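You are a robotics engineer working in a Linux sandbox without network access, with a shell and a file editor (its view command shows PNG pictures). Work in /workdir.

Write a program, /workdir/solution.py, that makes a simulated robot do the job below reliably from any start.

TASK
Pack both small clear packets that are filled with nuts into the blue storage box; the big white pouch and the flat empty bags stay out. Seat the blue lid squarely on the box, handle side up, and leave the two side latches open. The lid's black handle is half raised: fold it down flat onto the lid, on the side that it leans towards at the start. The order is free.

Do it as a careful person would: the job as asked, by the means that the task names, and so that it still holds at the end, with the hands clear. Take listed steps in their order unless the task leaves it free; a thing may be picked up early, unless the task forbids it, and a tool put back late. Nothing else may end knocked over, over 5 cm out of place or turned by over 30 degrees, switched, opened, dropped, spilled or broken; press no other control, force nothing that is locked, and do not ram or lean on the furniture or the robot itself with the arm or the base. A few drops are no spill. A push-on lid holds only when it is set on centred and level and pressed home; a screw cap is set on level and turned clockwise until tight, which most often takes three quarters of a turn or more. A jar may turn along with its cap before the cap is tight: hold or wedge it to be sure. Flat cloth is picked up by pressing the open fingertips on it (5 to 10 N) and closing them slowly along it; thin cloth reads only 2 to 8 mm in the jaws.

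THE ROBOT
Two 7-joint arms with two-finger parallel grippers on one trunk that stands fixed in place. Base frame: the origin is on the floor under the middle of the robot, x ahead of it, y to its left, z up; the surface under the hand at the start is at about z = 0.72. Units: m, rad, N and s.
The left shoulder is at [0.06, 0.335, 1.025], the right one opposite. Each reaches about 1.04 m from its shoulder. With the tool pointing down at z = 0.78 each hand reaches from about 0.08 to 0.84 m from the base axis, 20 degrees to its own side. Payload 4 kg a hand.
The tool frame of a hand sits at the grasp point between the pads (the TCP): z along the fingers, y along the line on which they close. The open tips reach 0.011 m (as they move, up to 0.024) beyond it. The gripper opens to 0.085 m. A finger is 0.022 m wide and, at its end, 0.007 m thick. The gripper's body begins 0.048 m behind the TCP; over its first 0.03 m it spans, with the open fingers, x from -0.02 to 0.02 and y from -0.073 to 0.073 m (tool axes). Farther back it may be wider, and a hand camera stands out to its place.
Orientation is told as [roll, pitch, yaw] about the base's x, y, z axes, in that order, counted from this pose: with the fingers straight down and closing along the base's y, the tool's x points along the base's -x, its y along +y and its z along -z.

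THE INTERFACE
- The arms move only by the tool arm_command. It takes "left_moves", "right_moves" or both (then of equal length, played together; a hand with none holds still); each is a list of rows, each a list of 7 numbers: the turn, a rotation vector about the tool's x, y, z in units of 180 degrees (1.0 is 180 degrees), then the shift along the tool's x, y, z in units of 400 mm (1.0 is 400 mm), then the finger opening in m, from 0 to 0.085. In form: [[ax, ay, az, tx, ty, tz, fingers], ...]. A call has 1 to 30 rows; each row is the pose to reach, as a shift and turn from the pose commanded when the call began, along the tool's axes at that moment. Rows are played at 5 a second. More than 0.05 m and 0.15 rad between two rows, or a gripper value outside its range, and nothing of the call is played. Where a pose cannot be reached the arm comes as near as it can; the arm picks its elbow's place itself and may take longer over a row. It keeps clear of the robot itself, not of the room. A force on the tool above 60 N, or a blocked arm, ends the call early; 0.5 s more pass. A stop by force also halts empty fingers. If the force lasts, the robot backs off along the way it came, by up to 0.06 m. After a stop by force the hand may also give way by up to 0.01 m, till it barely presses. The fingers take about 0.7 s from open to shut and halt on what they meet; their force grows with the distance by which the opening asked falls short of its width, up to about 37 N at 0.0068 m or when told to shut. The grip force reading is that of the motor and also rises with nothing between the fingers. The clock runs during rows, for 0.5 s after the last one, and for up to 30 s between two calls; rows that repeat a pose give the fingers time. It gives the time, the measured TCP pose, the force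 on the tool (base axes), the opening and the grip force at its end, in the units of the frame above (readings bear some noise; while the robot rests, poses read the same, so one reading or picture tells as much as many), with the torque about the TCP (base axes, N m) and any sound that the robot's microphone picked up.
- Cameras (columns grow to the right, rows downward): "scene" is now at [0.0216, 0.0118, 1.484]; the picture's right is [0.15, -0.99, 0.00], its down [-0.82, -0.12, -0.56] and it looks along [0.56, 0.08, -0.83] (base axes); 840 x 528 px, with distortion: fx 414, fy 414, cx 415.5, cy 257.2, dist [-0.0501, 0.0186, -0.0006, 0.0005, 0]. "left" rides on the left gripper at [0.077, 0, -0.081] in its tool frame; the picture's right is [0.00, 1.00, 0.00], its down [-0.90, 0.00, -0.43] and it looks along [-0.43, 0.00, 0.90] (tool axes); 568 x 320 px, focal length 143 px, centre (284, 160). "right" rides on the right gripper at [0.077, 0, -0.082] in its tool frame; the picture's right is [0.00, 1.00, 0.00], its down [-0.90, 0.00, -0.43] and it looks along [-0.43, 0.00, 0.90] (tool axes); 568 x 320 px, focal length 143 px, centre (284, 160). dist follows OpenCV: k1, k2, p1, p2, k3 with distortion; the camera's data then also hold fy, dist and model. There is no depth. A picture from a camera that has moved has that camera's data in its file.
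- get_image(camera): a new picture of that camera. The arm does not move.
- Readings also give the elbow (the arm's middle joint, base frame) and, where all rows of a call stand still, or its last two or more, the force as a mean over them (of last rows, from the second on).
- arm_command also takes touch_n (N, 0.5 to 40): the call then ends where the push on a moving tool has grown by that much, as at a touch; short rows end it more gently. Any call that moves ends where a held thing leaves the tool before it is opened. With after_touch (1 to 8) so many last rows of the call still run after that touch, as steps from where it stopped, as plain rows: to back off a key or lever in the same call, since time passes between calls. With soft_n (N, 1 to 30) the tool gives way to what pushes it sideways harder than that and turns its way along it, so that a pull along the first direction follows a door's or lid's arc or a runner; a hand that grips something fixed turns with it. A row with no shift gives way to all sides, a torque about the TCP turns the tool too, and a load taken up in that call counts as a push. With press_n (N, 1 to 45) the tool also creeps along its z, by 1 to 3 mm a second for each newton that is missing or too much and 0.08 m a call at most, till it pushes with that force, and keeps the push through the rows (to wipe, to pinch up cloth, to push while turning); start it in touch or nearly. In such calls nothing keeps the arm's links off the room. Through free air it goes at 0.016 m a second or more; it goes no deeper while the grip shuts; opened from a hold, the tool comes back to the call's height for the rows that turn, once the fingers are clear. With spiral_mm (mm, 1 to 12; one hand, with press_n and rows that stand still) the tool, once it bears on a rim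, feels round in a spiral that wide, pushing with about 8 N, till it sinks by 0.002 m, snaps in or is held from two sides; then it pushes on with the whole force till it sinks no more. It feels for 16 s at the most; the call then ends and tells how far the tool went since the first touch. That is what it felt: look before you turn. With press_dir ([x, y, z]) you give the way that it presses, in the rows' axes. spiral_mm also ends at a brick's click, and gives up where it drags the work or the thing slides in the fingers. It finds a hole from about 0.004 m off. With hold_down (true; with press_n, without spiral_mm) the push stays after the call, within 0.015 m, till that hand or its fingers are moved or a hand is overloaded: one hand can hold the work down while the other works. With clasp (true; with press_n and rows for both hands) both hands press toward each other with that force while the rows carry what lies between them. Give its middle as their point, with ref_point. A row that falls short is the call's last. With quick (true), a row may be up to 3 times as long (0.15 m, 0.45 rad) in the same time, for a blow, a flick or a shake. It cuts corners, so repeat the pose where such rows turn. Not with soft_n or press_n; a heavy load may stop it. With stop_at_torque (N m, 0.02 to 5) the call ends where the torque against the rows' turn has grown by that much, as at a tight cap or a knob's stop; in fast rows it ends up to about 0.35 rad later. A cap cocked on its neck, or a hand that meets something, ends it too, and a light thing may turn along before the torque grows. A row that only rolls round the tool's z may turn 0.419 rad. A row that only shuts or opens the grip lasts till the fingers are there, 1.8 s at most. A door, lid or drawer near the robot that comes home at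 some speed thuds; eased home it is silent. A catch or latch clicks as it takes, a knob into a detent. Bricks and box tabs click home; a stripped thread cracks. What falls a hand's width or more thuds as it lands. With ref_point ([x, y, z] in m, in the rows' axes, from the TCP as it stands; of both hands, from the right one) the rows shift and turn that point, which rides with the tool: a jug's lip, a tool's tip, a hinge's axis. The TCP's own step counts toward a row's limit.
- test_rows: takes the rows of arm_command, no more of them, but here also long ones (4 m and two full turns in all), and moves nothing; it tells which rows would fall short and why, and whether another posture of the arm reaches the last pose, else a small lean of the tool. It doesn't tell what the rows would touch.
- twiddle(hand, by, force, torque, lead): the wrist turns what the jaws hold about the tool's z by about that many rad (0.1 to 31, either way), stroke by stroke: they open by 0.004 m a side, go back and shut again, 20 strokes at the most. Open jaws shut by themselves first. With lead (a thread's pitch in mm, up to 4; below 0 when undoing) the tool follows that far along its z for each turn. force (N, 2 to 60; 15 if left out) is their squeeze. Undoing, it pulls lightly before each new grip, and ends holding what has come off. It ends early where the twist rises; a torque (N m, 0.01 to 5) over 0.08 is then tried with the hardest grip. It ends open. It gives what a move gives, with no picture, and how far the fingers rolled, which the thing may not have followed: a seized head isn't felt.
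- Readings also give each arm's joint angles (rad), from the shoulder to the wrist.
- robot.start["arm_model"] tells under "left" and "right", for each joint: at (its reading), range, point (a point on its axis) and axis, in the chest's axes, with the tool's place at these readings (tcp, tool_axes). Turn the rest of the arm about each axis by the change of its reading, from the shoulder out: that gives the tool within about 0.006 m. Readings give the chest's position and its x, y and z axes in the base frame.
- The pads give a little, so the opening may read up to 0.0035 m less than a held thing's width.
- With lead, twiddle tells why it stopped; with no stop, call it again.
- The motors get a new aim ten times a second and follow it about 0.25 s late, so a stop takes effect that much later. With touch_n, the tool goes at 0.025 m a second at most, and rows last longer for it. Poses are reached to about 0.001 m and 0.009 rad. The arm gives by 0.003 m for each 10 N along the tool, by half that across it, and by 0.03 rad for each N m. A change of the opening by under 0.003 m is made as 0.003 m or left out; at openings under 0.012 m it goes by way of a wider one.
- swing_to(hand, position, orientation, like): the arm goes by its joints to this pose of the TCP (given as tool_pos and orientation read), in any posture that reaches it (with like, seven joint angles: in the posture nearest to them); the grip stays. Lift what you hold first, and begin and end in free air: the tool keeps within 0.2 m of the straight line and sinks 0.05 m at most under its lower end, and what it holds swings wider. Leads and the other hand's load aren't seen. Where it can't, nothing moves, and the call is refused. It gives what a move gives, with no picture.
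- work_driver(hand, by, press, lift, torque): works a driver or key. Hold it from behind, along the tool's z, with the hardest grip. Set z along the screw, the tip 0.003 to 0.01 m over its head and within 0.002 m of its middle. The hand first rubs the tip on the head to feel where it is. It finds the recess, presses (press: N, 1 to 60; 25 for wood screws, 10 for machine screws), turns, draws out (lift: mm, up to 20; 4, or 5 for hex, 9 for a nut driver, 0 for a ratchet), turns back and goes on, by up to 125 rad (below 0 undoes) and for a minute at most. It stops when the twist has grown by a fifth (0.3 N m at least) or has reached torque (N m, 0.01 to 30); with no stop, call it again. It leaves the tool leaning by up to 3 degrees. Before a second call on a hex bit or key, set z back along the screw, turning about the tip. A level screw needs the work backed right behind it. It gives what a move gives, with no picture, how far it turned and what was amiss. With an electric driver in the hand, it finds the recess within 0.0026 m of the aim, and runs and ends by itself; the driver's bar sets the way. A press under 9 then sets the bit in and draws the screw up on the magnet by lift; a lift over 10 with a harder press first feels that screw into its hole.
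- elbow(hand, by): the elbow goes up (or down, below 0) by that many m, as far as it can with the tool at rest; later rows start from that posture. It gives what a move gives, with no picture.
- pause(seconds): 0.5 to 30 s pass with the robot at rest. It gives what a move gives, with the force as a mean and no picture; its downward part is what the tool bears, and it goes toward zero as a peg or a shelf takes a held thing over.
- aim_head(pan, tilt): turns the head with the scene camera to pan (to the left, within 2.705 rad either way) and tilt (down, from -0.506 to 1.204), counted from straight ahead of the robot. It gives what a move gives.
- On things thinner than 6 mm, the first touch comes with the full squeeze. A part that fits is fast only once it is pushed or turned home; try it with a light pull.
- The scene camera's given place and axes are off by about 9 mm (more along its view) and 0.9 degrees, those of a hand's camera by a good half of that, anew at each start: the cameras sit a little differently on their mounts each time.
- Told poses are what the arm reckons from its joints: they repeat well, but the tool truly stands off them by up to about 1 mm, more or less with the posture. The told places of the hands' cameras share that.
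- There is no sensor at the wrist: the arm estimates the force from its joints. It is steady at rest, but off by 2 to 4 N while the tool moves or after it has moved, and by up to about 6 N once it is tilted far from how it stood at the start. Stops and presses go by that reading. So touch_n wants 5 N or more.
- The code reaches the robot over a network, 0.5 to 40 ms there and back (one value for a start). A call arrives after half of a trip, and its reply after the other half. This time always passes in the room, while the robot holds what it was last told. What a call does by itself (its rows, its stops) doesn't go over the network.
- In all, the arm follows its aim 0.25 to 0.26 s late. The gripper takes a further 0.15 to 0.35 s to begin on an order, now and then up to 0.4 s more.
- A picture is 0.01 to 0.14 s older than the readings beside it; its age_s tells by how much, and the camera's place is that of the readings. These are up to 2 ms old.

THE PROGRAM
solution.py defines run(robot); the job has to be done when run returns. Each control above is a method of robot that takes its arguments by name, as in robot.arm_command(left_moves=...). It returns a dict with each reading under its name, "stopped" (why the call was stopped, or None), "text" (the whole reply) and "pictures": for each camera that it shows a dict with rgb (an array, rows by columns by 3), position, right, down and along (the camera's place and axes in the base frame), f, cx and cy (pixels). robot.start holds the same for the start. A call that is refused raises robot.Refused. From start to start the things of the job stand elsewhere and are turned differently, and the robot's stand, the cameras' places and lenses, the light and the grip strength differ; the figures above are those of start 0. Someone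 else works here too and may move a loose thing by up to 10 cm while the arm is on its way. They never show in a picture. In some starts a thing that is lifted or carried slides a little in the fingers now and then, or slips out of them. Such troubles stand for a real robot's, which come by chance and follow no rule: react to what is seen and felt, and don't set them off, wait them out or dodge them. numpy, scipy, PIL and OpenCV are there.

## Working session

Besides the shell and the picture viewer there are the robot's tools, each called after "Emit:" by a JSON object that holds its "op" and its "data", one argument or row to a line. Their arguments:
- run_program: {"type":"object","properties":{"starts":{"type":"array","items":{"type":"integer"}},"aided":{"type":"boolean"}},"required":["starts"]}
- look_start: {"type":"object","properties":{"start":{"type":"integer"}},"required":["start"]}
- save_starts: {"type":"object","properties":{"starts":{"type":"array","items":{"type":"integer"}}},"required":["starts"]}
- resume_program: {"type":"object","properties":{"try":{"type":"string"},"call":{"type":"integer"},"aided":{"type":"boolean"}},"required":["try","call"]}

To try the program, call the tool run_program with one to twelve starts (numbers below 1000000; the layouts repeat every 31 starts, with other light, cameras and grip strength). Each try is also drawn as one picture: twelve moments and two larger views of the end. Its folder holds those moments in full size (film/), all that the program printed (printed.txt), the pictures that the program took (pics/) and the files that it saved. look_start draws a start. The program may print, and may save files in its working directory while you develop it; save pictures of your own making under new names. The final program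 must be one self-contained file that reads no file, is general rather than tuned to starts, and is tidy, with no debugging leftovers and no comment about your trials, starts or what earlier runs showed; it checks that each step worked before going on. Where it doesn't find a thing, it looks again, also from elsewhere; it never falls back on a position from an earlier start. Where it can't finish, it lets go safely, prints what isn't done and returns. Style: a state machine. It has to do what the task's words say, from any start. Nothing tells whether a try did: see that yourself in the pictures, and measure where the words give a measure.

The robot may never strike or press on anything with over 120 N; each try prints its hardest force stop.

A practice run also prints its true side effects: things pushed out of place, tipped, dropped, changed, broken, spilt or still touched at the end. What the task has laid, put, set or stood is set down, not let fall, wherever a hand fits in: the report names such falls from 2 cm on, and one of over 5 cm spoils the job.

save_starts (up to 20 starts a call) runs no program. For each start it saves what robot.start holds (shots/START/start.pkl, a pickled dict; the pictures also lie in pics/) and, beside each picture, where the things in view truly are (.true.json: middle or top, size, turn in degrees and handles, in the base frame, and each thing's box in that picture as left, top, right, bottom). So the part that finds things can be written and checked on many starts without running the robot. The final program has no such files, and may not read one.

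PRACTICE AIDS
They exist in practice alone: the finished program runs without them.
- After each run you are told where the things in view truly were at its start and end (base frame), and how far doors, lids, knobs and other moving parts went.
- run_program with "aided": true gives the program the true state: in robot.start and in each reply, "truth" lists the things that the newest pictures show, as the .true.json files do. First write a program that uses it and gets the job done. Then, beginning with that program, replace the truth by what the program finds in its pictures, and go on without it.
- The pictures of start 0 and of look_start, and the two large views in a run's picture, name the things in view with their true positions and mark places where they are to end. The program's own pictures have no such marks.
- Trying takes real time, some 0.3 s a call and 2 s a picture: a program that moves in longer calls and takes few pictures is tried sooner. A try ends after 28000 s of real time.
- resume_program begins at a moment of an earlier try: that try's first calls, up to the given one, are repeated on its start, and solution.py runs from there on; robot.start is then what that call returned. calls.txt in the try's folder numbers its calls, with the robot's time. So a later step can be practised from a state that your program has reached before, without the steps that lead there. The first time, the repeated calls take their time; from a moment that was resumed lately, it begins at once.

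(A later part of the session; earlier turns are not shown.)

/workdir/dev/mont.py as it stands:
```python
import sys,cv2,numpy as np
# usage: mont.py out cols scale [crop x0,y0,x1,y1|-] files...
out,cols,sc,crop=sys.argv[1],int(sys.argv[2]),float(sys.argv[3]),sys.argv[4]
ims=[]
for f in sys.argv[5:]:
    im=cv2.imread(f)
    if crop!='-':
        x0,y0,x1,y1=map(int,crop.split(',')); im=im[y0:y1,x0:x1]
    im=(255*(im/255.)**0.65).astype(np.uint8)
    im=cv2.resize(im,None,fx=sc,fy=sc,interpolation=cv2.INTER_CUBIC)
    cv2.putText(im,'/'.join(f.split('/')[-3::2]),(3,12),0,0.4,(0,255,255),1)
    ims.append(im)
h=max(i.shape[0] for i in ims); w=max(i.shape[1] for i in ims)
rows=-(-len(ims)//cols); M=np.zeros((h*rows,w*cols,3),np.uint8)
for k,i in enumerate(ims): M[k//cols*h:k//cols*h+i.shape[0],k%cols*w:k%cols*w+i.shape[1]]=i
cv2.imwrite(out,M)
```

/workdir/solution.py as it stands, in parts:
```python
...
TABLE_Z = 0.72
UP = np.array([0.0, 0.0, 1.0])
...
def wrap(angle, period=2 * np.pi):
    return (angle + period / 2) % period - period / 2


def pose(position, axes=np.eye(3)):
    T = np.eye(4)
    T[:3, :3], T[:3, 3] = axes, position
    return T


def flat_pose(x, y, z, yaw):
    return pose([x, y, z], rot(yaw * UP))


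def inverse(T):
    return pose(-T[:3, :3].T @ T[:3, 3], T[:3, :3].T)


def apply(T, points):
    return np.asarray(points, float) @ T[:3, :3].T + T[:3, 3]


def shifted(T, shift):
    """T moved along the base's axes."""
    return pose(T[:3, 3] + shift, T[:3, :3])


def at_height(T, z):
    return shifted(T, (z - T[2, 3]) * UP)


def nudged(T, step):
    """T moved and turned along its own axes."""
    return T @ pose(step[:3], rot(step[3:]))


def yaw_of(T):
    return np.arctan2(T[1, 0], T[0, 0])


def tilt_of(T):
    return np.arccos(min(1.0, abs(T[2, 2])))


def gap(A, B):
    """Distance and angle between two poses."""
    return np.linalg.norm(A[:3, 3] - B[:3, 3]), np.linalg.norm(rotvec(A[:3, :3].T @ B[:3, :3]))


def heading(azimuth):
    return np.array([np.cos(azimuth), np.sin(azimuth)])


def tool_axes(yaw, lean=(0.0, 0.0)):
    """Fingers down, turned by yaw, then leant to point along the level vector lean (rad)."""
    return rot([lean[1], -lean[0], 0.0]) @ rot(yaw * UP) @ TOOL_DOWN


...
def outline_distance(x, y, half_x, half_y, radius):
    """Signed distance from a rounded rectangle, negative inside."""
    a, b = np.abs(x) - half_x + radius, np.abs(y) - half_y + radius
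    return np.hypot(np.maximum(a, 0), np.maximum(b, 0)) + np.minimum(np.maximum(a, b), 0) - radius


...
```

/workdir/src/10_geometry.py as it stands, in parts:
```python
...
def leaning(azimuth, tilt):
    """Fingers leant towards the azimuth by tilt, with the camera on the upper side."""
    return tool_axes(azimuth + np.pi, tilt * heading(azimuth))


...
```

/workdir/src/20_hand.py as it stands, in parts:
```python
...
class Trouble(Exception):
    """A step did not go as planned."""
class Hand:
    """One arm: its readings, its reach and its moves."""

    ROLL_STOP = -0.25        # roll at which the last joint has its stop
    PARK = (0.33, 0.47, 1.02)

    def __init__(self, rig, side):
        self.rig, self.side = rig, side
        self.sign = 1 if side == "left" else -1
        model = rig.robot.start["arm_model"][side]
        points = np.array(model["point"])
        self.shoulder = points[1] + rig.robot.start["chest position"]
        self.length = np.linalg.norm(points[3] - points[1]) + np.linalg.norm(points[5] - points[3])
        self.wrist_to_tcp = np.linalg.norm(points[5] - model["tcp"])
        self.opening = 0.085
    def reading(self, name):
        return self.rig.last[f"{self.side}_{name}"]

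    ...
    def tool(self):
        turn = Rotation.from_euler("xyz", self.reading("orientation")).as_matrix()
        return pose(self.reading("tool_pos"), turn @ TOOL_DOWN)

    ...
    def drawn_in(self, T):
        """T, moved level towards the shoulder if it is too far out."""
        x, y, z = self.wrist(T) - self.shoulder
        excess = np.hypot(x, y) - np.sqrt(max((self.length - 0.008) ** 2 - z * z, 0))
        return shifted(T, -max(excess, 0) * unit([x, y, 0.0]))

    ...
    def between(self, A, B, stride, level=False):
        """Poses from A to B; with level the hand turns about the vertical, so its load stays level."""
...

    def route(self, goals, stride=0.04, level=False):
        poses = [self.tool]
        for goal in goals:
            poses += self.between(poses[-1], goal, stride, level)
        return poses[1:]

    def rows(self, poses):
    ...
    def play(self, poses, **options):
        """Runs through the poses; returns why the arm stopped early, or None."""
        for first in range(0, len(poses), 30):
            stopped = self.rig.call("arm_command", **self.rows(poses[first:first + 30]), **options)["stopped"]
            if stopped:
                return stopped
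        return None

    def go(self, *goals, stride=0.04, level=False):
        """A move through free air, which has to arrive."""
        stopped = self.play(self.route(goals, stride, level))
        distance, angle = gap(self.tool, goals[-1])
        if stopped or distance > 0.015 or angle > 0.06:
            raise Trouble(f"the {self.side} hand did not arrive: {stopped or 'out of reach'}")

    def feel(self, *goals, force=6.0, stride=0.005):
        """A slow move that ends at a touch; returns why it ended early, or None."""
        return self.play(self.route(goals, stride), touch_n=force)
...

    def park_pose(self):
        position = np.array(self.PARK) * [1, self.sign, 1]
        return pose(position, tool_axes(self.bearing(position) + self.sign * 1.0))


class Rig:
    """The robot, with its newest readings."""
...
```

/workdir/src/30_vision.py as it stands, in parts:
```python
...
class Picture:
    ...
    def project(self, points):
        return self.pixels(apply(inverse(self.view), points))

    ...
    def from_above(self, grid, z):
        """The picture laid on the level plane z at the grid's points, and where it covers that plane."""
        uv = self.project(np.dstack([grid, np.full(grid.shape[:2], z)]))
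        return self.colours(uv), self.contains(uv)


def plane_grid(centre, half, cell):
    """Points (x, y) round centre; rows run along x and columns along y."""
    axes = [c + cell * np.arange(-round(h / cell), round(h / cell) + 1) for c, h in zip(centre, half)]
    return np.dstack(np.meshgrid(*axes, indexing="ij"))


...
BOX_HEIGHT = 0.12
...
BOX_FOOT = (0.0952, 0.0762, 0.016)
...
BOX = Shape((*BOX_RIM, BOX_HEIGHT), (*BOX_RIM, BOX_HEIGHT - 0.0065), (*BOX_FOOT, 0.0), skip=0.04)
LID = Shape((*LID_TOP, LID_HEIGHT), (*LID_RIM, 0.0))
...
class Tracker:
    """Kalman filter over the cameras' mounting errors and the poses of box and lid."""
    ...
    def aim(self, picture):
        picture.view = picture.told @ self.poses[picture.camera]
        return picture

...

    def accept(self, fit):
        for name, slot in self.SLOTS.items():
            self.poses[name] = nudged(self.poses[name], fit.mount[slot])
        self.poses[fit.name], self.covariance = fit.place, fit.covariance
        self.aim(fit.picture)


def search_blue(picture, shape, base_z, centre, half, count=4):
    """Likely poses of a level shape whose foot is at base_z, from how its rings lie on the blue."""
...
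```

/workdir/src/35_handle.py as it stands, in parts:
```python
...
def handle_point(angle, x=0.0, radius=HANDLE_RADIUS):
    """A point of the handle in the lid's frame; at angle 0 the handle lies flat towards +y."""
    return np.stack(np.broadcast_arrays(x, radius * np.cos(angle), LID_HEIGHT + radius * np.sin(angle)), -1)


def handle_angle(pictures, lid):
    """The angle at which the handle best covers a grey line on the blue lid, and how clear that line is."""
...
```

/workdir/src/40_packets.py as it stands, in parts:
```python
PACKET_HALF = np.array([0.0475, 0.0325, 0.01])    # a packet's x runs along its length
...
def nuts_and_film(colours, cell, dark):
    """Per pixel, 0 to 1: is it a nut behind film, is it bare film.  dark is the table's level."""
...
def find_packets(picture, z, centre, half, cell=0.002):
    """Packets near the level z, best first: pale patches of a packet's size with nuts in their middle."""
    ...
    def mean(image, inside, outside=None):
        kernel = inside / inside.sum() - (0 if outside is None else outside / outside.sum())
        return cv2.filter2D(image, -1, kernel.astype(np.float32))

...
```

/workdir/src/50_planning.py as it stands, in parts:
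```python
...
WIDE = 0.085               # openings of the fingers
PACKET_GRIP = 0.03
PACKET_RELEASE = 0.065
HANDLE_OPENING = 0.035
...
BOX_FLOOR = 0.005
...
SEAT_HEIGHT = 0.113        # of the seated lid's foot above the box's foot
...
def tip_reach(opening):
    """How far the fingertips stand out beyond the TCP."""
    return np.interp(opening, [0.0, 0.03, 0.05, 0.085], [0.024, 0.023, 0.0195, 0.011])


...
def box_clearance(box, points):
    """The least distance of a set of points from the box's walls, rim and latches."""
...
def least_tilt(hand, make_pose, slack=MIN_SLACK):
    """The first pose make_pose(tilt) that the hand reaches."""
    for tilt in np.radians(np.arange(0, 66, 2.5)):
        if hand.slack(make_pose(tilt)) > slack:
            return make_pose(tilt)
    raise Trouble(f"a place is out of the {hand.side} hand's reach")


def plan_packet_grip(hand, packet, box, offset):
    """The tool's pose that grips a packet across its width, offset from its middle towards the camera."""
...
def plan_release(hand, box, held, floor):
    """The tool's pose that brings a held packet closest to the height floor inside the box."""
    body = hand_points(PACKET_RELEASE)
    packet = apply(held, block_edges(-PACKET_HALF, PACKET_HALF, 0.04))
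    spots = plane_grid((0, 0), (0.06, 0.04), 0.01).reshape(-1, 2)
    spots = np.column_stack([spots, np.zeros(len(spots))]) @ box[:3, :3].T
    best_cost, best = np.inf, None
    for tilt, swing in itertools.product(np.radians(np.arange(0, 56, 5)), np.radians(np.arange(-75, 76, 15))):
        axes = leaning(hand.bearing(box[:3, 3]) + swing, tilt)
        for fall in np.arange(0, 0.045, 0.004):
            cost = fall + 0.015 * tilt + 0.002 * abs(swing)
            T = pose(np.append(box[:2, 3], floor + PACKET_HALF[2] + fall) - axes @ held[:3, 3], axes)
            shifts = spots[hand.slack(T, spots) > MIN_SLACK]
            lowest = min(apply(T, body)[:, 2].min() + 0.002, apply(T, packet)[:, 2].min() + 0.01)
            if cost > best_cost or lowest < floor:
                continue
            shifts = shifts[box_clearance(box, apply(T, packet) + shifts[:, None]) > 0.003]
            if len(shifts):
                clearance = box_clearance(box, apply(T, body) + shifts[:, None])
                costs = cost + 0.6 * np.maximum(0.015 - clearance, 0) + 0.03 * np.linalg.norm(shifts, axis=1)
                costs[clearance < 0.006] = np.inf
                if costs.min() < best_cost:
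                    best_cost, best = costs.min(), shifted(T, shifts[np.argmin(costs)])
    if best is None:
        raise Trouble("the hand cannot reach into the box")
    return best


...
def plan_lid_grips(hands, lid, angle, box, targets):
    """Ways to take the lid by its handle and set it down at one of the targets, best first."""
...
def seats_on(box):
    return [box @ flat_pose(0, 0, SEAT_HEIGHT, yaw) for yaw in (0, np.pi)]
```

```bash
cd /workdir && python - <<'E'
s=open('src/20_hand.py').read()
s=s.replace('''    PARK = (0.33, 0.47, 1.02)
''','''    PARK = (0.33, 0.47, 1.02)
    TRAVEL_Z = 0.93          # a hand this high clears everything on the table
''')
s=s.replace('''    def route(self, goals, stride=0.04, level=False):
        poses = [self.tool]
        for goal in goals:
            poses += self.between(poses[-1], goal, stride, level)
        return poses[1:]
''','''    def route(self, goals, stride, level=False):
        ends = [self.tool] + [self.drawn_in(goal) for goal in goals]
        return [self.drawn_in(T) for A, B in zip(ends, ends[1:]) for T in self.between(A, B, stride, level)]
''')
s=s.replace('''    def go(self, *goals, stride=0.04, level=False):
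        """A move through free air, which has to arrive."""
        stopped = self.play(self.route(goals, stride, level))
        distance, angle = gap(self.tool, goals[-1])
        if stopped or distance > 0.015 or angle > 0.06:
            raise Trouble(f"the {self.side} hand did not arrive: {stopped or 'out of reach'}")

    def feel(self, *goals, force=6.0, stride=0.005):
''','''    def go(self, *goals, stride=0.035, level=False):
        """A move through free air, which has to arrive."""
        poses = self.route(goals, stride, level)
        stopped = self.play(poses)
        distance, angle = gap(self.tool, poses[-1])
        if stopped or distance > 0.015 or angle > 0.06:
            raise Trouble(f"the {self.side} hand did not arrive: {stopped or 'out of reach'}")

    def travel(self, goal, **options):
        """Goes to the goal, over the things on the table unless it is close by."""
        distance, angle = gap(self.tool, goal)
        over = [at_height(T, self.TRAVEL_Z) for T in (self.tool, goal) if T[2, 3] < self.TRAVEL_Z]
        self.go(*(over if distance > 0.025 or angle > 0.2 else []), goal, **options)

    def feel(self, *goals, force=7.0, stride=0.005):
''')
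s=s.replace('''    def park_pose(self):
        position = np.array(self.PARK) * [1, self.sign, 1]
        return pose(position, tool_axes(self.bearing(position) + self.sign * 1.0))
''','''    def park(self):
        position = np.array(self.PARK) * [1, self.sign, 1]
        goal = pose(position, tool_axes(self.bearing(position) + self.sign * 2.0))
        if gap(self.tool, goal)[0] > 0.02:
            self.travel(goal)
''')
open('src/20_hand.py','w').write(s)

s=open('src/30_vision.py').read()
s=s.replace('''    def accept(self, fit):''','''    def expect(self, name, place, spread):
        """Sets what is known of a thing's pose."""
        thing = self.SLOTS[name]
        self.poses[name] = place
        self.covariance[thing, :] = self.covariance[:, thing] = 0
        self.covariance[thing, thing] = np.diag(np.square(spread))

    def accept(self, fit):''')
open('src/30_vision.py','w').write(s)

s=open('src/40_packets.py').read()
s+='''def packet_in_fingers(picture, place):
    """Whether the picture shows nuts and film where a held packet would be."""
    cell = 0.002
    grid = plane_grid((0, 0), (0.035, 0.011), cell)
    colours = picture.colours(picture.project(apply(place, np.dstack([grid, np.full(grid.shape[:2], 0.005)]))))
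    nuts, film = nuts_and_film(colours, cell, 0.45 * np.percentile(colours.min(-1), 60))
    return nuts.mean(), film.mean()


def packet_area_in_box(picture, box):
    """How much of the box's floor is covered by something pale, in packets."""
    cell = 0.003
    grid = plane_grid((0, 0), BOX_FOOT[:2], cell)
    colours = picture.colours(picture.project(apply(box, np.dstack([grid, np.full(grid.shape[:2], 0.02)]))))
    nuts, film = nuts_and_film(colours, cell, np.percentile(colours.min(-1), 20) + 3)
    return np.sum(np.maximum(nuts, 0)) * cell ** 2 / (4 * PACKET_HALF[0] * PACKET_HALF[1]), np.sum(film) * cell ** 2 / (4 * PACKET_HALF[0] * PACKET_HALF[1])


def bare_spot(picture):
    """The middle of a clear patch of table, as wide as the lid and close to both arms."""
    cell, middle = 0.005, np.array([0.42, -0.04])
    grid = plane_grid(middle, (0.26, 0.4), cell)
    colours, covered = picture.from_above(grid, TABLE_Z)
    shade = np.log(cv2.medianBlur(colours, 5) + 10)
    bare = covered & (np.abs(shade - np.median(shade[covered], axis=0)).max(-1) < 0.4)
    disc = np.linalg.norm(plane_grid((0, 0), (0.17, 0.17), cell), axis=-1) < 0.165
    score = cv2.filter2D(bare.astype(np.float32), -1, (disc / disc.sum()).astype(np.float32))
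    score -= np.linalg.norm((grid - middle) * [1.0, 0.4], axis=-1)
    return grid[np.unravel_index(np.argmax(score), score.shape)]


'''
open('src/40_packets.py','w').write(s)
E
cat > src/60_scene.py <<'E'
# ---------------------------------------------------------------- keeping track

class Scene:
    """What is known of box, lid and handle.  The lid's +y is the side to which the handle leant at first."""

    TABLE = ((0.66, 0.0), (0.44, 0.55))    # middle and half size of the area that is searched
    SHAPES = {"box": BOX, "lid": LID}
    STANDING = {"box": [0.03, 0.03, 0.001, 0.002, 0.002, 0.2], "lid": [0.03, 0.03, 0.002, 0.012, 0.012, 0.2]}
    PERCHED = [0.03, 0.03, 0.03, 0.15, 0.15, 0.2]

    def __init__(self, rig):
        self.rig, self.tracker = rig, Tracker()
        self.known = set()
        self.handle = None

    @property
    def box(self):
        return self.tracker.poses["box"]

    @property
    def lid(self):
        return self.tracker.poses["lid"]

    def picture(self, camera):
        return self.tracker.aim(self.rig.picture(camera))

    def look_at(self, hand, point, roll=np.pi, distance=0.12):
        """A picture from the hand's camera, with the point near its middle and clear of the fingers."""
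        bearing = hand.bearing(point)

        def view(tilt):
            axes = tool_axes(bearing + hand.sign * (roll + hand.ROLL_STOP), tilt * heading(bearing))
            T = pose(point - axes @ [0.03, 0.0, distance], axes)
            return at_height(T, max(T[2, 3], point[2] + 0.75 * distance, 0.89))

        hand.travel(least_tilt(hand, view, 0.02))
        return self.picture(hand.side)

    def overviews(self):
        """Pictures of the table, each from another place."""
        for hand in self.rig.hands:
            hand.park()
        yield self.picture("scene")
        for hand in self.rig.hands:
            for x in (0.5, 0.8):
                yield self.look_at(hand, np.array([x, 0.15 * hand.sign, TABLE_Z]), distance=0.26)
            hand.park()

    def plausible(self, fit):
        """An outline alone could be the box's rim, so the lid also has to show its handle."""
        return fit.support > 0.45 and (fit.name == "box" or handle_angle([fit.picture], fit.place)[1] > 0.15)

    def candidates(self, picture, name, area):
        """Groups of fits, the likelier places first."""
        shape, old = self.SHAPES[name], self.tracker.poses[name]
        levels = [(TABLE_Z, self.STANDING[name])]
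        if name == "lid":
            levels += [(TABLE_Z + height, self.PERCHED) for height in (SEAT_HEIGHT, 0.04, 0.08)]
        if name in self.known:
            spread = self.PERCHED if old[2, 3] > TABLE_Z + 0.01 else self.STANDING[name]
            still = self.tracker.fit(picture, name, shape, reach=0.02)
            nudge = self.tracker.fit(picture, name, shape, old, spread, reach=0.02)
            yield [nudge if nudge.support > still.support + 0.08 else still]
        for z, spread in levels:
            guesses = [guess @ flat_pose(0, 0, 0, np.pi * (abs(wrap(yaw_of(guess) - yaw_of(old))) > np.pi / 2))
                       for guess in search_blue(picture, shape, z, *area)]
            yield [self.tracker.fit(picture, name, shape, guess, spread, reach=0.02) for guess in guesses]

    def locate(self, picture, name, area=None):
        """Finds box or lid in a picture, by default near its last place; returns whether it was found."""
        best = None
        for fits in self.candidates(picture, name, area or (self.tracker.poses[name][:2, 3], (0.14, 0.14))):
            for fit in sorted(fits, key=lambda fit: -fit.support):
                if fit.support > (best.support + 0.08 if best else 0) and self.plausible(fit):
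                    best = fit
            if best and best.support > 0.7:
                break
        if best is None:
            return False
        if name == "lid" and name not in self.known and handle_angle([picture], best.place)[0] > np.pi / 2:
            best = self.tracker.fit(picture, name, LID, best.place @ flat_pose(0, 0, 0, np.pi), self.STANDING[name])
        self.tracker.accept(best)
        self.known.add(name)
        if name == "lid":
            self.handle = handle_angle([picture], self.lid)[0]
        return True

    def update(self, picture, name):
        """Finds a thing again; returns how far its rim has moved."""
        before = self.tracker.poses[name]
        if not self.locate(picture, name):
            raise Trouble(f"the {name} is not where it was")
        distance, angle = gap(before, self.tracker.poses[name])
        return distance + 0.12 * angle

    def inspect(self, hand, name):
        """Measures box or lid from two sides, which also shows how the hand's camera sits."""
        pictures = []
        for roll in (2.0, 3.9):
            top = apply(self.tracker.poses[name], [0, 0, self.SHAPES[name].sizes[0][3]])
            pictures.append(self.look_at(hand, top, roll))
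            self.update(pictures[-1], name)
        if name == "lid":
            self.handle = handle_angle([self.tracker.aim(picture) for picture in pictures], self.lid)[0]

    def measure_held_lid(self, hand, held, cameras):
        """The lid's pose in the tool's frame, measured afresh."""
        self.tracker.expect("lid", hand.tool @ held, [0.008, 0.008, 0.008, 0.1, 0.1, 0.05])
        for camera in cameras:
            fit = self.tracker.fit(self.picture(camera), "lid", LID, reach=0.02 if camera == hand.side else 0.0)
            if fit.support > 0.3:
                self.tracker.accept(fit)
            elif camera == hand.side:
                raise Trouble("the lid is not in the hand as it should be")
        return inverse(hand.tool) @ self.lid

    def lid_over_box(self):
        return np.linalg.norm(self.lid[:2, 3] - self.box[:2, 3]) < 0.1 and self.lid[2, 3] > TABLE_Z + 0.08

    def lid_seated(self):
        """Whether the lid's foot is below the box's rim all round, which it is only when it sits square."""
        foot = apply(inverse(self.box) @ self.lid, LID.rings[-1])
        return np.abs(foot.mean(0)[:2]).max() < 0.01 and np.abs(foot[:, 2] - SEAT_HEIGHT).max() < 0.004


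E
cat > src/70_job.py <<'E'
# ---------------------------------------------------------------- the job

class State(Enum):
    SURVEY = auto()
    PICK_PACKET = auto()
    PACK_PACKET = auto()
    PICK_LID = auto()
    REST_LID = auto()
    SEAT_LID = auto()
    CHECK_LID = auto()
    FOLD_HANDLE = auto()
    RECOVER = auto()
    GIVE_UP = auto()
    DONE = auto()


Load = namedtuple("Load", "name hand held origin")    # origin: the tool's pose when it took the thing


class Job:
    """The state machine: each state is a method that returns the next state."""

    PACKETS = 2
    PACKET_Z = TABLE_Z + 0.02
    CARRY_Z = TABLE_Z + 0.16       # of the lid's foot
    FLAT = np.radians(7)
    MAX_TROUBLES = 12
    MAX_STEPS = 90

    def __init__(self, robot):
        self.rig = Rig(robot)
        self.scene = Scene(self.rig)
        self.load = self.packet = self.lid_target = self.rest_spot = None
        self.packed = self.troubles = self.folds = 0
        self.box_measured = self.lid_rested = self.seated = False

    def run(self):
        state = State.SURVEY
        self.rig.call("aim_head", pan=0.0, tilt=0.85)
        for step in itertools.count():
            try:
                state = getattr(self, state.name.lower())()
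            except Trouble as trouble:
                print(f"{state.name}: {trouble}")
                self.troubles += 1
                state = State.RECOVER
            if state is State.DONE:
                return
            if self.troubles > self.MAX_TROUBLES or step > self.MAX_STEPS:
                state = State.GIVE_UP

    @property
    def box_hand(self):
        """The hand that is nearer to the box."""
        return min(self.rig.hands, key=lambda hand: np.linalg.norm(self.scene.box[:3, 3] - hand.shoulder))

    def measure_box(self):
        if not self.box_measured:
            self.use(self.box_hand)
            self.scene.inspect(self.box_hand, "box")
            self.box_measured = True

    def use(self, hand):
        """Takes the other hand out of the way."""
        for other in self.rig.hands:
            if other is not hand:
                other.park()

    def loose_packets(self, picture, area, least_score):
        found = find_packets(picture, self.PACKET_Z, *area)
        return [packet.place for packet in found if packet.score > least_score
                and outline_distance(*apply(inverse(self.scene.box), packet.place[:3, 3])[:2], *BOX_FOOT) > 0]

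    def survey(self):
        """Finds the things, from other places if need be, and picks the next piece of work."""
        scene, missing, packets = self.scene, {"box", "lid"}, []
        for picture in scene.overviews():
            if picture.camera == "scene":
                self.rest_spot = bare_spot(picture)
            if "lid" in missing and scene.locate(picture, "lid", scene.TABLE):
                missing -= {"lid", "box"} if scene.lid_over_box() else {"lid"}
            before = scene.box
            if "box" in missing and scene.locate(picture, "box", scene.TABLE):
                missing.remove("box")
                self.box_measured &= gap(before, scene.box)[0] < 0.003
            packets = packets or self.loose_packets(picture, scene.TABLE, 0.55)
            if not missing and (packets or self.packed >= self.PACKETS):
                break
        if missing:
            raise Trouble(f"the {' and the '.join(sorted(missing))} cannot be found")
        if scene.lid_over_box():
            return State.CHECK_LID
        if packets:
            self.packet = packets[0]
            return State.PICK_PACKET
        if self.packed < self.PACKETS:
            raise Trouble("a packet cannot be found")
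        return State.PICK_LID

    # -- the packets

    @property
    def packet_floor(self):
        """The height on which the next packet will lie."""
        return TABLE_Z + BOX_FLOOR + 0.012 * min(self.packed, 1)

    def packet_grip(self, hand):
        """Grips the packet as near its middle as still lets the hand set it down in the box."""
        packet, box = at_height(self.packet, TABLE_Z + PACKET_HALF[2] - 0.003), self.scene.box
        for offset in (0.008, 0.018, 0.028):
            grip = plan_packet_grip(hand, packet, box, offset)
            held = inverse(grip) @ packet
            if plan_release(hand, box, held, self.packet_floor)[0] < 0.015:
                break
        return grip, held

    def holds_packet(self, picture):
        nuts, film = packet_in_fingers(picture, self.load.hand.tool @ self.load.held)
        return nuts > 0.08 and nuts + film > 0.4

    def pick_packet(self):
        self.measure_box()
        hand = self.box_hand
        self.use(hand)
        hand.opening = WIDE
        for _ in range(4):
            hand.travel(shifted(self.packet_grip(hand)[0], 0.09 * UP))
            before = self.packet
            seen = self.loose_packets(self.scene.picture(hand.side), (before[:2, 3], (0.13, 0.13)), 0.4)
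            if not seen:
                raise Trouble("the packet is not where it was")
            self.packet = min(seen, key=lambda place: gap(place, before)[0])
            if gap(self.packet, before)[0] < 0.02:
                break
        grip, held = self.packet_grip(hand)
        hand.travel(shifted(grip, 0.09 * UP))
        hand.go(shifted(grip, 0.035 * UP))
        growth = (tip_reach(PACKET_GRIP) - tip_reach(WIDE)) * grip[:3, 2]
        hand.feel(shifted(grip, growth - 0.003 * UP))
        height = hand.tool[2, 3] - growth[2] - grip[2, 3]
        if height > 0.025:
            raise Trouble("the hand met something above the packet")
        hand.go(shifted(grip, (max(height, 0) + 0.002) * UP))
        hand.grip(PACKET_GRIP)
        self.load = Load("packet", hand, held, hand.tool)
        hand.go(shifted(hand.tool, 0.03 * UP), stride=0.01)
        hand.go(at_height(hand.tool, hand.TRAVEL_Z))
        if not self.holds_packet(self.scene.picture(hand.side)):
            raise Trouble("the packet did not come along")
        return State.PACK_PACKET

    def pack_packet(self):
        hand, held, scene = self.load.hand, self.load.held, self.scene
        for _ in range(3):
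            hand.travel(at_height(plan_release(hand, scene.box, held, self.packet_floor)[1], hand.TRAVEL_Z))
            picture = scene.picture(hand.side)
            if not self.holds_packet(picture):
                raise Trouble("the packet was lost on the way")
            if scene.update(picture, "box") < 0.015:
                break
        fall, release = plan_release(hand, scene.box, held, self.packet_floor)
        if fall > 0.046:
            raise Trouble("the hand cannot reach down into the box")
        hand.go(at_height(release, hand.TRAVEL_Z), at_height(release, hand.TRAVEL_Z - 0.03))
        stopped = hand.feel(release)
        if stopped and fall + hand.tool[2, 3] - release[2, 3] > max(fall + 0.005, 0.03):
            raise Trouble(f"the way into the box was not free: {stopped}")
        hand.grip(PACKET_RELEASE)
        hand.go(shifted(hand.tool, 0.03 * UP), stride=0.01)
        hand.go(at_height(hand.tool, hand.TRAVEL_Z))
        picture = scene.picture(hand.side)
        scene.update(picture, "box")
        if self.holds_packet(picture):
            raise Trouble("the packet clings to the fingers")
        self.load = None
        if packet_area_in_box(picture, scene.box)[0] < 0.02:
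            raise Trouble("no packet is to be seen in the box")
        self.packed += 1
        return State.SURVEY

    # -- the lid

    def lid_plan(self, hands):
        """Straight onto the box where one grip suits both ends, else by way of a rest on the table."""
        lid, angle, box = self.scene.lid, self.scene.handle, self.scene.box
        direct = [] if self.scene.lid_over_box() else plan_lid_grips(hands, lid, angle, box, seats_on(box))[:1]
        if direct and (self.lid_rested or direct[0].cost < 0.6):
            return direct[0]
        detours = []
        for seat in seats_on(box):
            rest = flat_pose(*self.rest_spot, TABLE_Z, yaw_of(seat))
            first = plan_lid_grips(hands, lid, angle, box, [rest])
            second = plan_lid_grips(self.rig.hands, rest, angle, box, [seat])
            if first and second:
                detours.append(first[0]._replace(cost=first[0].cost + second[0].cost))
        if not detours + direct:
            raise Trouble("the lid's handle is out of reach")
        return min(detours or direct, key=lambda plan: plan.cost)

    def holds_lid(self, hand):
        return 0.005 < hand.reading("grip_width") < 0.016

    def pick_lid(self):
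        scene = self.scene
        self.measure_box()
        hand = self.lid_plan(self.rig.hands).hand
        self.use(hand)
        hand.opening = WIDE
        scene.inspect(hand, "lid")
        hand.opening = HANDLE_OPENING
        for _ in range(3):
            plan, angle = self.lid_plan([hand]), scene.handle
            hand.travel(nudged(scene.lid @ inverse(plan.held), [0, 0, -0.06, 0, 0, 0]))
            if scene.update(scene.picture(hand.side), "lid") < 0.008:
                scene.handle = angle
                break
        grip = scene.lid @ inverse(plan.held)
        hand.go(nudged(grip, [0, 0, -0.035, 0, 0, 0]))
        if hand.feel(grip) and gap(hand.tool, grip)[0] > 0.005:
            raise Trouble("the hand met something on its way to the handle")
        hand.grip(0.0)
        if not self.holds_lid(hand):
            raise Trouble("the handle is not between the fingers")
        self.load, self.lid_target = Load("lid", hand, inverse(hand.tool) @ scene.lid, hand.tool), plan.target
        self.seated = False
        clear = shifted(hand.tool, 0.03 * UP + way_out(scene.lid, scene.box))
        hand.go(shifted(hand.tool, 0.03 * UP), clear, stride=0.01)
        hand.go(shifted(clear, max(self.CARRY_Z - scene.lid[2, 3] - 0.03, 0) * UP), stride=0.02)
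        self.measure_load([hand.side])
        return State.SEAT_LID if plan.target[2, 3] > TABLE_Z + 0.05 else State.REST_LID

    def measure_load(self, cameras):
        if not self.holds_lid(self.load.hand):
            raise Trouble("the lid slipped out of the fingers")
        self.load = self.load._replace(held=self.scene.measure_held_lid(self.load.hand, self.load.held, cameras))

    def holding_at(self, place, height=0.0):
        """The tool's pose that holds the lid so high above a place."""
        return shifted(place, height * UP) @ inverse(self.load.held)

    def carry_lid(self, place):
        hand = self.load.hand
        hand.go(self.holding_at(at_height(place, self.CARRY_Z)), stride=0.024, level=True)
        self.measure_load([hand.side])

    def release_lid(self):
        hand = self.load.hand
        self.scene.tracker.expect("lid", hand.tool @ self.load.held, [0.005, 0.005, 0.005, 0.03, 0.03, 0.03])
        hand.grip(HANDLE_OPENING)
        self.load = None
        hand.go(nudged(hand.tool, [0, 0, -0.05, 0, 0, 0]), stride=0.015)

    def rest_lid(self):
        """Sets the lid on the table, turned like the box, where the other grip can take it."""
        hand = self.load.hand
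        self.carry_lid(self.lid_target)
        hand.go(self.holding_at(self.lid_target, 0.06), stride=0.02)
        hand.feel(self.holding_at(self.lid_target, -0.001))
        if (hand.tool @ self.load.held)[2, 3] > TABLE_Z + 0.015:
            raise Trouble("something is in the way where the lid should rest")
        self.release_lid()
        self.lid_rested = True
        return State.SURVEY

    def seat_lid(self):
        hand, seat, hover = self.load.hand, self.lid_target, 0.018
        self.lid_rested = False
        self.carry_lid(seat)
        for _ in range(4):
            hand.go(self.holding_at(seat, hover), stride=0.01)
            self.measure_load([hand.side, "scene"])
            seat = min(seats_on(self.scene.box), key=lambda place: gap(place, seat)[1])
            distance, angle = gap(self.scene.lid, shifted(seat, hover * UP))
            if distance < 0.0015 and angle < 0.012:
                break
        hand.feel(self.holding_at(seat, hover), self.holding_at(seat, -0.002), stride=0.003)
        self.measure_load([hand.side])
        if not self.scene.lid_seated():
            self.box_measured = False
            raise Trouble("the lid did not go down over the rim")
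        self.release_lid()
        return State.CHECK_LID

    def check_lid(self):
        hand = self.box_hand
        self.use(hand)
        hand.opening = WIDE
        self.scene.inspect(hand, "lid")
        self.seated = self.scene.lid_seated()
        if not self.seated:
            return State.PICK_LID
        if self.scene.handle > self.FLAT:
            return State.FOLD_HANDLE
        hand.park()
        return State.DONE

    def fold_handle(self):
        """Shut fingertips press the bar down along its arc; each new try presses a little deeper."""
        hand, lid = self.box_hand, self.scene.lid
        bars = apply(lid, handle_point(np.linspace(self.scene.handle, 0, 8))) + BAR_RADIUS * UP
        bearing = hand.bearing(bars[-1])
        farthest = max(bars, key=lambda bar: np.linalg.norm(bar[:2] - hand.shoulder[:2]))
        axes = least_tilt(hand, lambda tilt: fingertips_on(farthest + 0.01 * UP, bearing, tilt))[:3, :3]
        arc = [fingertips_on(bar, bearing, np.arccos(-axes[2, 2])) for bar in bars]
        hand.grip(0.0)
        hand.travel(shifted(arc[0], 0.02 * UP))
        self.folds += 1
        hand.feel(*arc, shifted(arc[-1], -0.003 * self.folds * UP), force=min(15.0 * self.folds, 40.0))
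        hand.go(shifted(hand.tool, 0.04 * UP), stride=0.015)
        return State.CHECK_LID

    # -- trouble

    def let_go(self):
        """Sets what is still held back where it was taken, and opens the hands."""
        load = self.load
        if load:
            hand = load.hand
            if load.name == "lid" and self.holds_lid(hand):
                hand.go(at_height(hand.tool, max(hand.tool[2, 3], hand.TRAVEL_Z)), stride=0.02)
                hand.go(at_height(load.origin, hand.TRAVEL_Z), stride=0.024, level=True)
                hand.feel(load.origin)
                self.release_lid()
            elif load.name == "packet":
                hand.go(at_height(hand.tool, hand.TRAVEL_Z))
                if self.holds_packet(self.scene.picture(hand.side)):
                    hand.travel(shifted(load.origin, 0.04 * UP))
                    hand.feel(load.origin)
                    hand.grip(WIDE)
            self.load = None

    def recover(self):
        self.let_go()
        return State.SURVEY

    def give_up(self):
        try:
            self.let_go()
            for hand in self.rig.hands:
                hand.park()
        except Trouble as trouble:
            print(f"GIVE_UP: {trouble}")
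        undone = [f"{self.PACKETS - self.packed} packet(s) not packed"] * (self.packed < self.PACKETS)
        undone += ["lid not seated"] * (not self.seated) + ["handle not folded"]
        print("Not done:", ", ".join(undone))
        return State.DONE


def run(robot):
    Job(robot).run()
E
python - <<'E'
s=open('/workdir/src/50_planning.py').read()
s=s.replace('''    """The tool's pose that brings a held packet closest to the height floor inside the box."""''','''    """The tool's pose that brings a held packet closest to the height floor in the box, after the fall that is left."""''')
s=s.replace("best_cost, best = np.inf, None","best_cost, best = np.inf, (np.inf, None)")
s=s.replace("for fall in np.arange(0, 0.045, 0.004):","for fall in np.arange(0, 0.06, 0.004):")
s=s.replace("best_cost, best = costs.min(), shifted(T, shifts[np.argmin(costs)])","best_cost, best = costs.min(), (fall, shifted(T, shifts[np.argmin(costs)]))")
s=s.replace('''    if best is None:
        raise Trouble("the hand cannot reach into the box")
    return best''','''    if np.isinf(best_cost):
        raise Trouble("the hand cannot reach into the box")
    return best''')
s+='''def way_out(lid, box):
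    """The least level shift after which the lid can rise clear of the box's rim and latches."""
    if lid[2, 3] > TABLE_Z + 0.08:
        return np.zeros(3)
    rim = apply(at_height(lid, TABLE_Z + BOX_HEIGHT), LID.rings[-1])
    shifts = plane_grid((0, 0), (0.08, 0.08), 0.01).reshape(-1, 2)
    shifts = np.column_stack([shifts, np.zeros(len(shifts))])
    tight = np.maximum(0.015 - box_clearance(box, rim + shifts[:, None]), 0)
    return shifts[np.argmin(np.linalg.norm(shifts, axis=1) + 20 * tight + 0.2 * shifts[:, 0])]


def fingertips_on(point, azimuth, tilt):
    """The tool's pose at which the shut fingertips bear on a point from above."""
    axes = leaning(azimuth, tilt)
    bearing_point = [-0.011 * min(tilt / 0.5, 1.0) * 0.7, 0.0, tip_reach(0.0)]
    return pose(point - axes @ bearing_point, axes)


'''
open('/workdir/src/50_planning.py','w').write(s)
E
cat > dev/debug.py <<'E'


# ======================= development wrapper =======================
import pickle, time
np.set_printoptions(precision=4, suppress=True, linewidth=170)
TRUTH = {}
def _truth(reply):
    t = reply.get('truth')
    if t:
        for x in (t['things'] if isinstance(t, dict) else t):
            TRUTH[x['name']] = x
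        TRUTH['_all'] = t['things'] if isinstance(t, dict) else t
def _true_pose(name):
    t = TRUTH.get('storage box' if name == 'box' else 'storage box lid')
    if not t: return None
    return flat_pose(*t['centre'][:2], TABLE_Z if name == 'box' else t['centre'][2] - 0.01, np.radians(t['yaw']))
def _desc(T): return '(%.3f %.3f %.4f y%.1f t%.1f)' % (*T[:3, 3], np.degrees(yaw_of(T)), np.degrees(tilt_of(T)))
_N = [0]
_call = Rig.call
def call(self, name, **kw):
    r = _call(self, name, **kw); _N[0] += 1; _truth(r)
    if name == 'arm_command':
        side = 'left' if 'left_moves' in kw else 'right'
        if r['stopped'] or 'touch_n' in kw:
            print('   #%d %s %s F=%s w=%.4f stop=%s' % (_N[0], side, _desc(self.hands[side == 'right'].tool), np.round(r[side + '_contact_force'], 1), r[side + '_grip_width'], r['stopped']))
        for k in r:
            if 'sound' in k and r[k]: print('   #%d sound' % _N[0], r[k])
    return r
Rig.call = call
_accept = Tracker.accept
def accept(self, fit):
    _accept(self, fit); G = _true_pose(fit.name); T = fit.place
    print('   #%d %s %s sup %.2f %s' % (_N[0], fit.picture.camera, fit.name, fit.support, _desc(T)), '' if G is None else 'err %.1f %.1f %.1f y%.1f' % (*(1000 * (T[:3, 3] - G[:3, 3])), np.degrees(wrap(yaw_of(T) - yaw_of(G), np.pi))))
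Tracker.accept = accept
def _log(name, fmt):
    f = globals()[name]
    def g(*a, **k):
        r = f(*a, **k); print('   #%d %s' % (_N[0], name), fmt(r)); return r
    globals()[name] = g
_log('packet_in_fingers', lambda r: np.round(r, 2))
_log('packet_area_in_box', lambda r: np.round(r, 2))
_log('find_packets', lambda r: [(_desc(p.place), round(float(p.score), 2)) for p in r if p.score > 0.3])
def _state(s):
    f = getattr(Job, s.name.lower())
    def g(self):
        h = TRUTH.get('storage box handle', {}).get('now')
        print('#%d t=%.0f %s' % (_N[0], self.rig.last['t'], s.name), 'handle %s/%s' % (None if self.scene.handle is None else round(np.degrees(self.scene.handle)), h), [(t['centre']) for t in TRUTH.get('_all', []) if t['name'] == 'nut packet'])
        return f(self)
    setattr(Job, s.name.lower(), g)
for s in State:
    if s is not State.DONE: _state(s)
_lp = Job.lid_plan
def lid_plan(self, hands):
    p = _lp(self, hands); print('   plan', p.hand.side, 'cost %.2f' % p.cost, 'grip', _desc(self.scene.lid @ inverse(p.held)), 'to', _desc(p.target)); return p
Job.lid_plan = lid_plan
_pk = Job.pack_packet
def pack_packet(self):
    f, T = plan_release(self.load.hand, self.scene.box, self.load.held, self.packet_floor); print('   release fall %.3f' % f, _desc(T), 'held', self.load.held[:3, 3]); return _pk(self)
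Job.pack_packet = pack_packet
_run = run
def run(robot):
    import io, contextlib, traceback
    buf = io.StringIO(); t0 = time.process_time()
    with contextlib.redirect_stdout(buf):
        try: _truth(robot.start); _run(robot)
        except Exception: traceback.print_exc(file=buf)
    text = buf.getvalue(); open('log.txt', 'w').write(text)
    print('\n'.join(l for l in text.splitlines() if l[:1] not in '# ')[-1200:]); print('calls', _N[0], 'cpu %.0f' % (time.process_time() - t0))
E
cat > build.sh <<'E'
#!/bin/bash
cd /workdir; cat src/[0-9]*.py > solution.py; [ "$1" = dev ] && cat dev/debug.py >> solution.py; python -m py_compile solution.py && wc -l solution.py
E
chmod +x build.sh; ./build.sh dev
```

```text
1287 solution.py
```

Emit:
{"op": "run_program", "data": {
  "starts": [24],
  "aided": true
}}

```text
start 24: the program ran to its end; ended at 362 s after 159 calls; force stops 0; side effects: nut packet was dropped, not set down; nut packet was dropped, not set down; nut packet was let fall 21 cm into its place; nut packet was let fall 21 cm into its place; picture: runs/008_start24/film.png
truly, at the start (base frame, m): nut packet middle [0.601, 0.139, 0.75], turned -90.0 degrees; storage box middle [0.751, 0.139, 0.78], turned -90.0 degrees; nut packet middle [0.315, 0.118, 0.73], turned -92.0 degrees; storage box lid middle [0.7, -0.21, 0.731], turned -97.0 degrees; storage box handle middle [0.716, -0.212, 0.759], turned to 54.8 degrees (shut 0.0, open 180.0); clear tub middle [0.601, 0.139, 0.747], turned -90.0 degrees; small zip bag middle [0.522, 0.334, 0.722]; right box latch middle [0.751, 0.005, 0.82], turned to 80.0 degrees (shut 0.0, open 80.0); left box latch middle [0.751, 0.272, 0.82], turned to 80.0 degrees (shut 0.0, open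 80.0); small zip bag middle [0.535, -0.148, 0.722]; spoon middle [0.646, 0.32, 0.769], turned 94.0 degrees
truly, at the end (base frame, m): nut packet middle [0.711, 0.182, 0.741]; storage box middle [0.751, 0.139, 0.78], turned -90.0 degrees; nut packet middle [0.706, 0.174, 0.763]; storage box lid middle [0.7, -0.21, 0.731], turned -97.0 degrees; storage box handle middle [0.716, -0.212, 0.759], turned to 54.8 degrees (shut 0.0, open 180.0); small zip bag middle [0.532, -0.368, 0.722]; small zip bag middle [0.522, 0.334, 0.722]; flour scoop middle [0.55, -0.63, 0.736], turned -86.0 degrees; kitchen scale tare button middle [0.624, -0.515, 0.739], slid to -0.0 (shut 0.0, open 0.002); small zip bag middle [0.53, -0.258, 0.722]; bowl middle [0.644, 0.353, 0.756], turned -90.0 degrees; spoon middle [0.646, 0.32, 0.769], turned 94.0 degrees
truly, parts that move: storage box handle turns from 0 (shut) to 180 (open) degrees: 54.8 at the start, 54.8 to 54.8 on the way, 54.8 at the end; right box latch turns from 0 (shut) to 80 (open) degrees: 80 at the start, 80 to 80 on the way, 80 at the end; left box latch turns from 0 (shut) to 80 (open) degrees: 80 at the start, 80 to 80 on the way, 80 at the end; kitchen scale tare button slides from 0 (shut) to 2 (open) mm: -0 at the start, -0 to -0 on the way, -0 at the end
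PICK_PACKET: the packet did not come along
PICK_PACKET: the packet did not come along
PICK_PACKET: the packet did not come along
PICK_PACKET: the packet did not come along
PICK_PACKET: the packet is not where it was
SURVEY: a packet cannot be found
SURVEY: a packet cannot be found
SURVEY: a packet cannot be found
SURVEY: a packet cannot be found
SURVEY: a packet cannot be found
SURVEY: a packet cannot be found
SURVEY: a packet cannot be found
SURVEY: a packet cannot be found
Not done: 2 packet(s) not packed, lid not seated, handle not folded
calls 159 cpu 107
```

```bash
cd /workdir && wc -l src/* dev/debug.py && head -70 runs/008_start24/log.txt; ls runs/008_start24/pics | grep png | head -30 | tr '\n' ' '; python dev/mont.py pics/m.png 4 0.8 - $(ls runs/008_start24/pics/*left.png | sed -n 2,13p)
```

```text
  121 src/10_geometry.py
  141 src/20_hand.py
  215 src/30_vision.py
   29 src/35_handle.py
   82 src/40_packets.py
  156 src/50_planning.py
  125 src/60_scene.py
  350 src/70_job.py
   68 dev/debug.py
 1287 total
#1 t=1 SURVEY handle None/54.8 [[0.601, 0.139, 0.75], [0.315, 0.118, 0.73]]
   #4 scene lid sup 1.00 (0.708 -0.217 0.7203 y-97.2 t0.8) err 7.6 -6.8 -0.7 y-0.2
   #4 scene box sup 0.93 (0.762 0.133 0.7199 y90.3 t0.0) err 10.8 -6.4 -0.1 y0.3
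   #4 find_packets [('(0.322 0.110 0.7400 y0.0 t0.0)', 0.97), ('(0.620 0.134 0.7400 y0.0 t0.0)', 0.85), ('(0.776 0.478 0.7400 y150.0 t0.0)', 0.37)]
#4 t=10 PICK_PACKET handle 59/54.8 [[0.601, 0.139, 0.75], [0.315, 0.118, 0.73]]
   #6 left box sup 0.93 (0.750 0.140 0.7201 y89.9 t0.0) err -0.5 1.0 0.1 y-0.1
   #8 left box sup 0.93 (0.751 0.138 0.7201 y89.9 t0.0) err -0.3 -0.6 0.1 y-0.1
   #10 find_packets [('(0.320 0.118 0.7400 y0.0 t0.0)', 0.89)]
   #13 left (0.328 0.118 0.7310 y-0.1 t0.1) F=[0.2 1.3 0.9] w=0.0853 stop=stopped in row 10 (left hand): the force on the tool changed by as much as was asked; the commanded pose now lies on the row's line, as far along as the tool got
   #18 packet_in_fingers [0.05 0.76]
PICK_PACKET: the packet did not come along
#18 t=37 RECOVER handle 59/54.8 [[0.601, 0.139, 0.75], [0.315, 0.118, 0.913]]
   #20 packet_in_fingers [0.05 0.76]
#20 t=38 SURVEY handle 59/54.8 [[0.601, 0.139, 0.75], [0.315, 0.118, 0.914]]
   #22 scene lid sup 1.00 (0.700 -0.211 0.7205 y-97.2 t0.9) err 0.3 -0.7 -0.5 y-0.2
   #22 scene box sup 0.91 (0.751 0.138 0.7200 y89.9 t0.0) err -0.3 -0.6 0.0 y-0.1
   #22 find_packets [('(0.608 0.140 0.7400 y0.0 t0.0)', 0.86), ('(0.768 0.486 0.7400 y150.0 t0.0)', 0.37)]
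#22 t=41 PICK_PACKET handle 59/54.8 [[0.601, 0.139, 0.75], [0.32, 0.479, 1.004]]
   #24 find_packets [('(0.600 0.138 0.7400 y0.0 t0.0)', 0.67)]
   #27 left (0.602 0.137 0.7393 y-0.4 t35.0) F=[-0.9  4.9 -0.5] w=0.0853 stop=stopped in row 10 (left hand): the force on the tool changed by as much as was asked; the commanded pose now lies on the row's line, as far along as the tool got
   #32 packet_in_fingers [0.06 0.75]
PICK_PACKET: the packet did not come along
#32 t=58 RECOVER handle 59/54.8 [[0.604, 0.139, 0.917], [0.406, 0.396, 0.73]]
   #34 packet_in_fingers [0.06 0.75]
#34 t=59 SURVEY handle 59/54.8 [[0.604, 0.139, 0.915], [0.406, 0.396, 0.73]]
   #36 scene lid sup 1.00 (0.700 -0.211 0.7209 y-97.2 t0.9) err -0.4 -1.0 -0.1 y-0.2
   #36 scene box sup 0.93 (0.751 0.138 0.7200 y89.9 t0.0) err -0.3 -0.6 -0.0 y-0.1
   #36 find_packets [('(0.400 0.390 0.7400 y142.5 t0.0)', 0.97), ('(0.768 0.486 0.7400 y150.0 t0.0)', 0.37)]
#36 t=63 PICK_PACKET handle 58/54.8 [[0.332, 0.469, 1.004], [0.406, 0.396, 0.73]]
   #38 find_packets [('(0.410 0.392 0.7400 y150.0 t0.0)', 0.87), ('(0.344 0.464 0.7400 y75.0 t0.0)', 0.45)]
   #41 left (0.417 0.388 0.7311 y-30.2 t0.3) F=[-3.4  1.3  0.2] w=0.0853 stop=stopped in row 11 (left hand): the force on the tool changed by as much as was asked; the commanded pose now lies on the row's line, as far along as the tool got
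   #46 packet_in_fingers [0.05 0.65]
PICK_PACKET: the packet did not come along
#46 t=79 RECOVER handle 58/54.8 [[0.339, 0.447, 0.732], [0.408, 0.392, 0.914]]
   #48 packet_in_fingers [0.05 0.65]
#48 t=80 SURVEY handle 58/54.8 [[0.339, 0.447, 0.732], [0.408, 0.392, 0.914]]
   #50 scene lid sup 1.00 (0.699 -0.211 0.7211 y-97.2 t0.8) err -0.7 -1.1 0.1 y-0.2
   #50 scene box sup 0.93 (0.751 0.138 0.7200 y89.9 t0.1) err -0.3 -0.6 -0.0 y-0.1
   #50 find_packets [('(0.334 0.444 0.7400 y165.0 t0.0)', 0.98), ('(0.768 0.486 0.7400 y150.0 t0.0)', 0.37)]
#50 t=82 PICK_PACKET handle 58/54.8 [[0.339, 0.447, 0.732], [0.322, 0.477, 1.005]]
   #52 find_packets [('(0.338 0.456 0.7400 y157.5 t0.0)', 0.68)]
   #55 left (0.345 0.454 0.7311 y-22.2 t0.1) F=[-1.5  3.4  1.1] w=0.0853 stop=stopped in row 11 (left hand): the force on the tool changed by as much as was asked; the commanded pose now lies on the row's line, as far along as the tool got
   #60 packet_in_fingers [0.02 0.71]
PICK_PACKET: the packet did not come along
#60 t=98 RECOVER handle 58/54.8 [[0.337, 0.453, 0.914], [0.343, 0.452, 0.934]]
   #62 packet_in_fingers [0.02 0.71]
#62 t=99 SURVEY handle 58/54.8 [[0.337, 0.453, 0.913], [0.343, 0.452, 0.934]]
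   #64 scene lid sup 1.00 (0.699 -0.211 0.7213 y-97.3 t0.8) err -0.9 -1.2 0.3 y-0.3
   #64 scene box sup 0.93 (0.751 0.138 0.7199 y89.9 t0.1) err -0.3 -0.6 -0.1 y-0.1
   #64 find_packets [('(0.768 0.486 0.7400 y150.0 t0.0)', 0.36)]
   #66 find_packets [('(0.286 0.226 0.7400 y150.0 t0.0)', 0.34), ('(0.340 0.292 0.7400 y37.5 t0.0)', 0.33), ('(0.752 0.486 0.7400 y150.0 t0.0)', 0.32), ('(0.258 0.340 0.7400 y82.5 t0.0)', 0.31)]
   #68 find_packets [('(0.422 0.300 0.7400 y67.5 t0.0)', 0.56), ('(0.500 0.358 0.7400 y157.5 t0.0)', 0.44), ('(0.632 0.288 0.7400 y127.5 t0.0)', 0.42), ('(0.576 -0.330 0.7400 y165.0 t0.0)', 0.32)]
#68 t=111 PICK_PACKET handle 58/54.8 [[0.736, 0.172, 0.957], [0.738, 0.171, 0.978]]
   #70 find_packets []
PICK_PACKET: the packet is not where it was
#70 t=118 RECOVER handle 58/54.8 [[0.711, 0.182, 0.741], [0.706, 0.174, 0.763]]
#70 t=118 SURVEY handle 58/54.8 [[0.711, 0.182, 0.741], [0.706, 0.174, 0.763]]
   #72 scene lid sup 1.00 (0.699 -0.211 0.7215 y-97.3 t0.8) err -1.1 -1.2 0.5 y-0.3
   #72 scene box sup 0.93 (0.751 0.138 0.7199 y89.9 t0.1) err -0.4 -0.6 -0.1 y-0.1
   #72 find_packets [('(0.766 0.486 0.7400 y150.0 t0.0)', 0.36)]
   #74 find_packets [('(0.750 0.486 0.7400 y150.0 t0.0)', 0.32)]
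   #76 find_packets [('(0.578 -0.330 0.7400 y165.0 t0.0)', 0.3)]
   #79 find_packets [('(0.238 0.292 0.7400 y105.0 t0.0)', 0.46)]
   #81 find_packets [('(0.688 0.198 0.7400 y172.5 t0.0)', 0.62)]
SURVEY: a packet cannot be found
#82 t=152 RECOVER handle 58/54.8 [[0.711, 0.182, 0.741], [0.706, 0.174, 0.763]]
#82 t=152 SURVEY handle 58/54.8 [[0.711, 0.182, 0.741], [0.706, 0.174, 0.763]]
   #83 scene lid sup 1.00 (0.699 -0.211 0.7216 y-97.3 t0.7) err -1.2 -1.2 0.6 y-0.3
   #83 scene box sup 0.93 (0.751 0.138 0.7199 y90.0 t0.1) err -0.4 -0.6 -0.1 y-0.0
   #83 find_packets [('(0.768 0.486 0.7400 y150.0 t0.0)', 0.36)]
000_left.png 000_right.png 000_scene.png 005_scene.png 008_left.png 010_left.png 013_left.png 023_left.png 025_left.png 027_scene.png 030_left.png 039_left.png 042_left.png 044_scene.png 046_left.png 056_left.png 058_left.png 061_scene.png 063_left.png 073_left.png 076_left.png 078_scene.png 081_left.png 083_left.png 086_left.png 088_scene.png 090_left.png 093_left.png 097_right.png 099_right.png 
```

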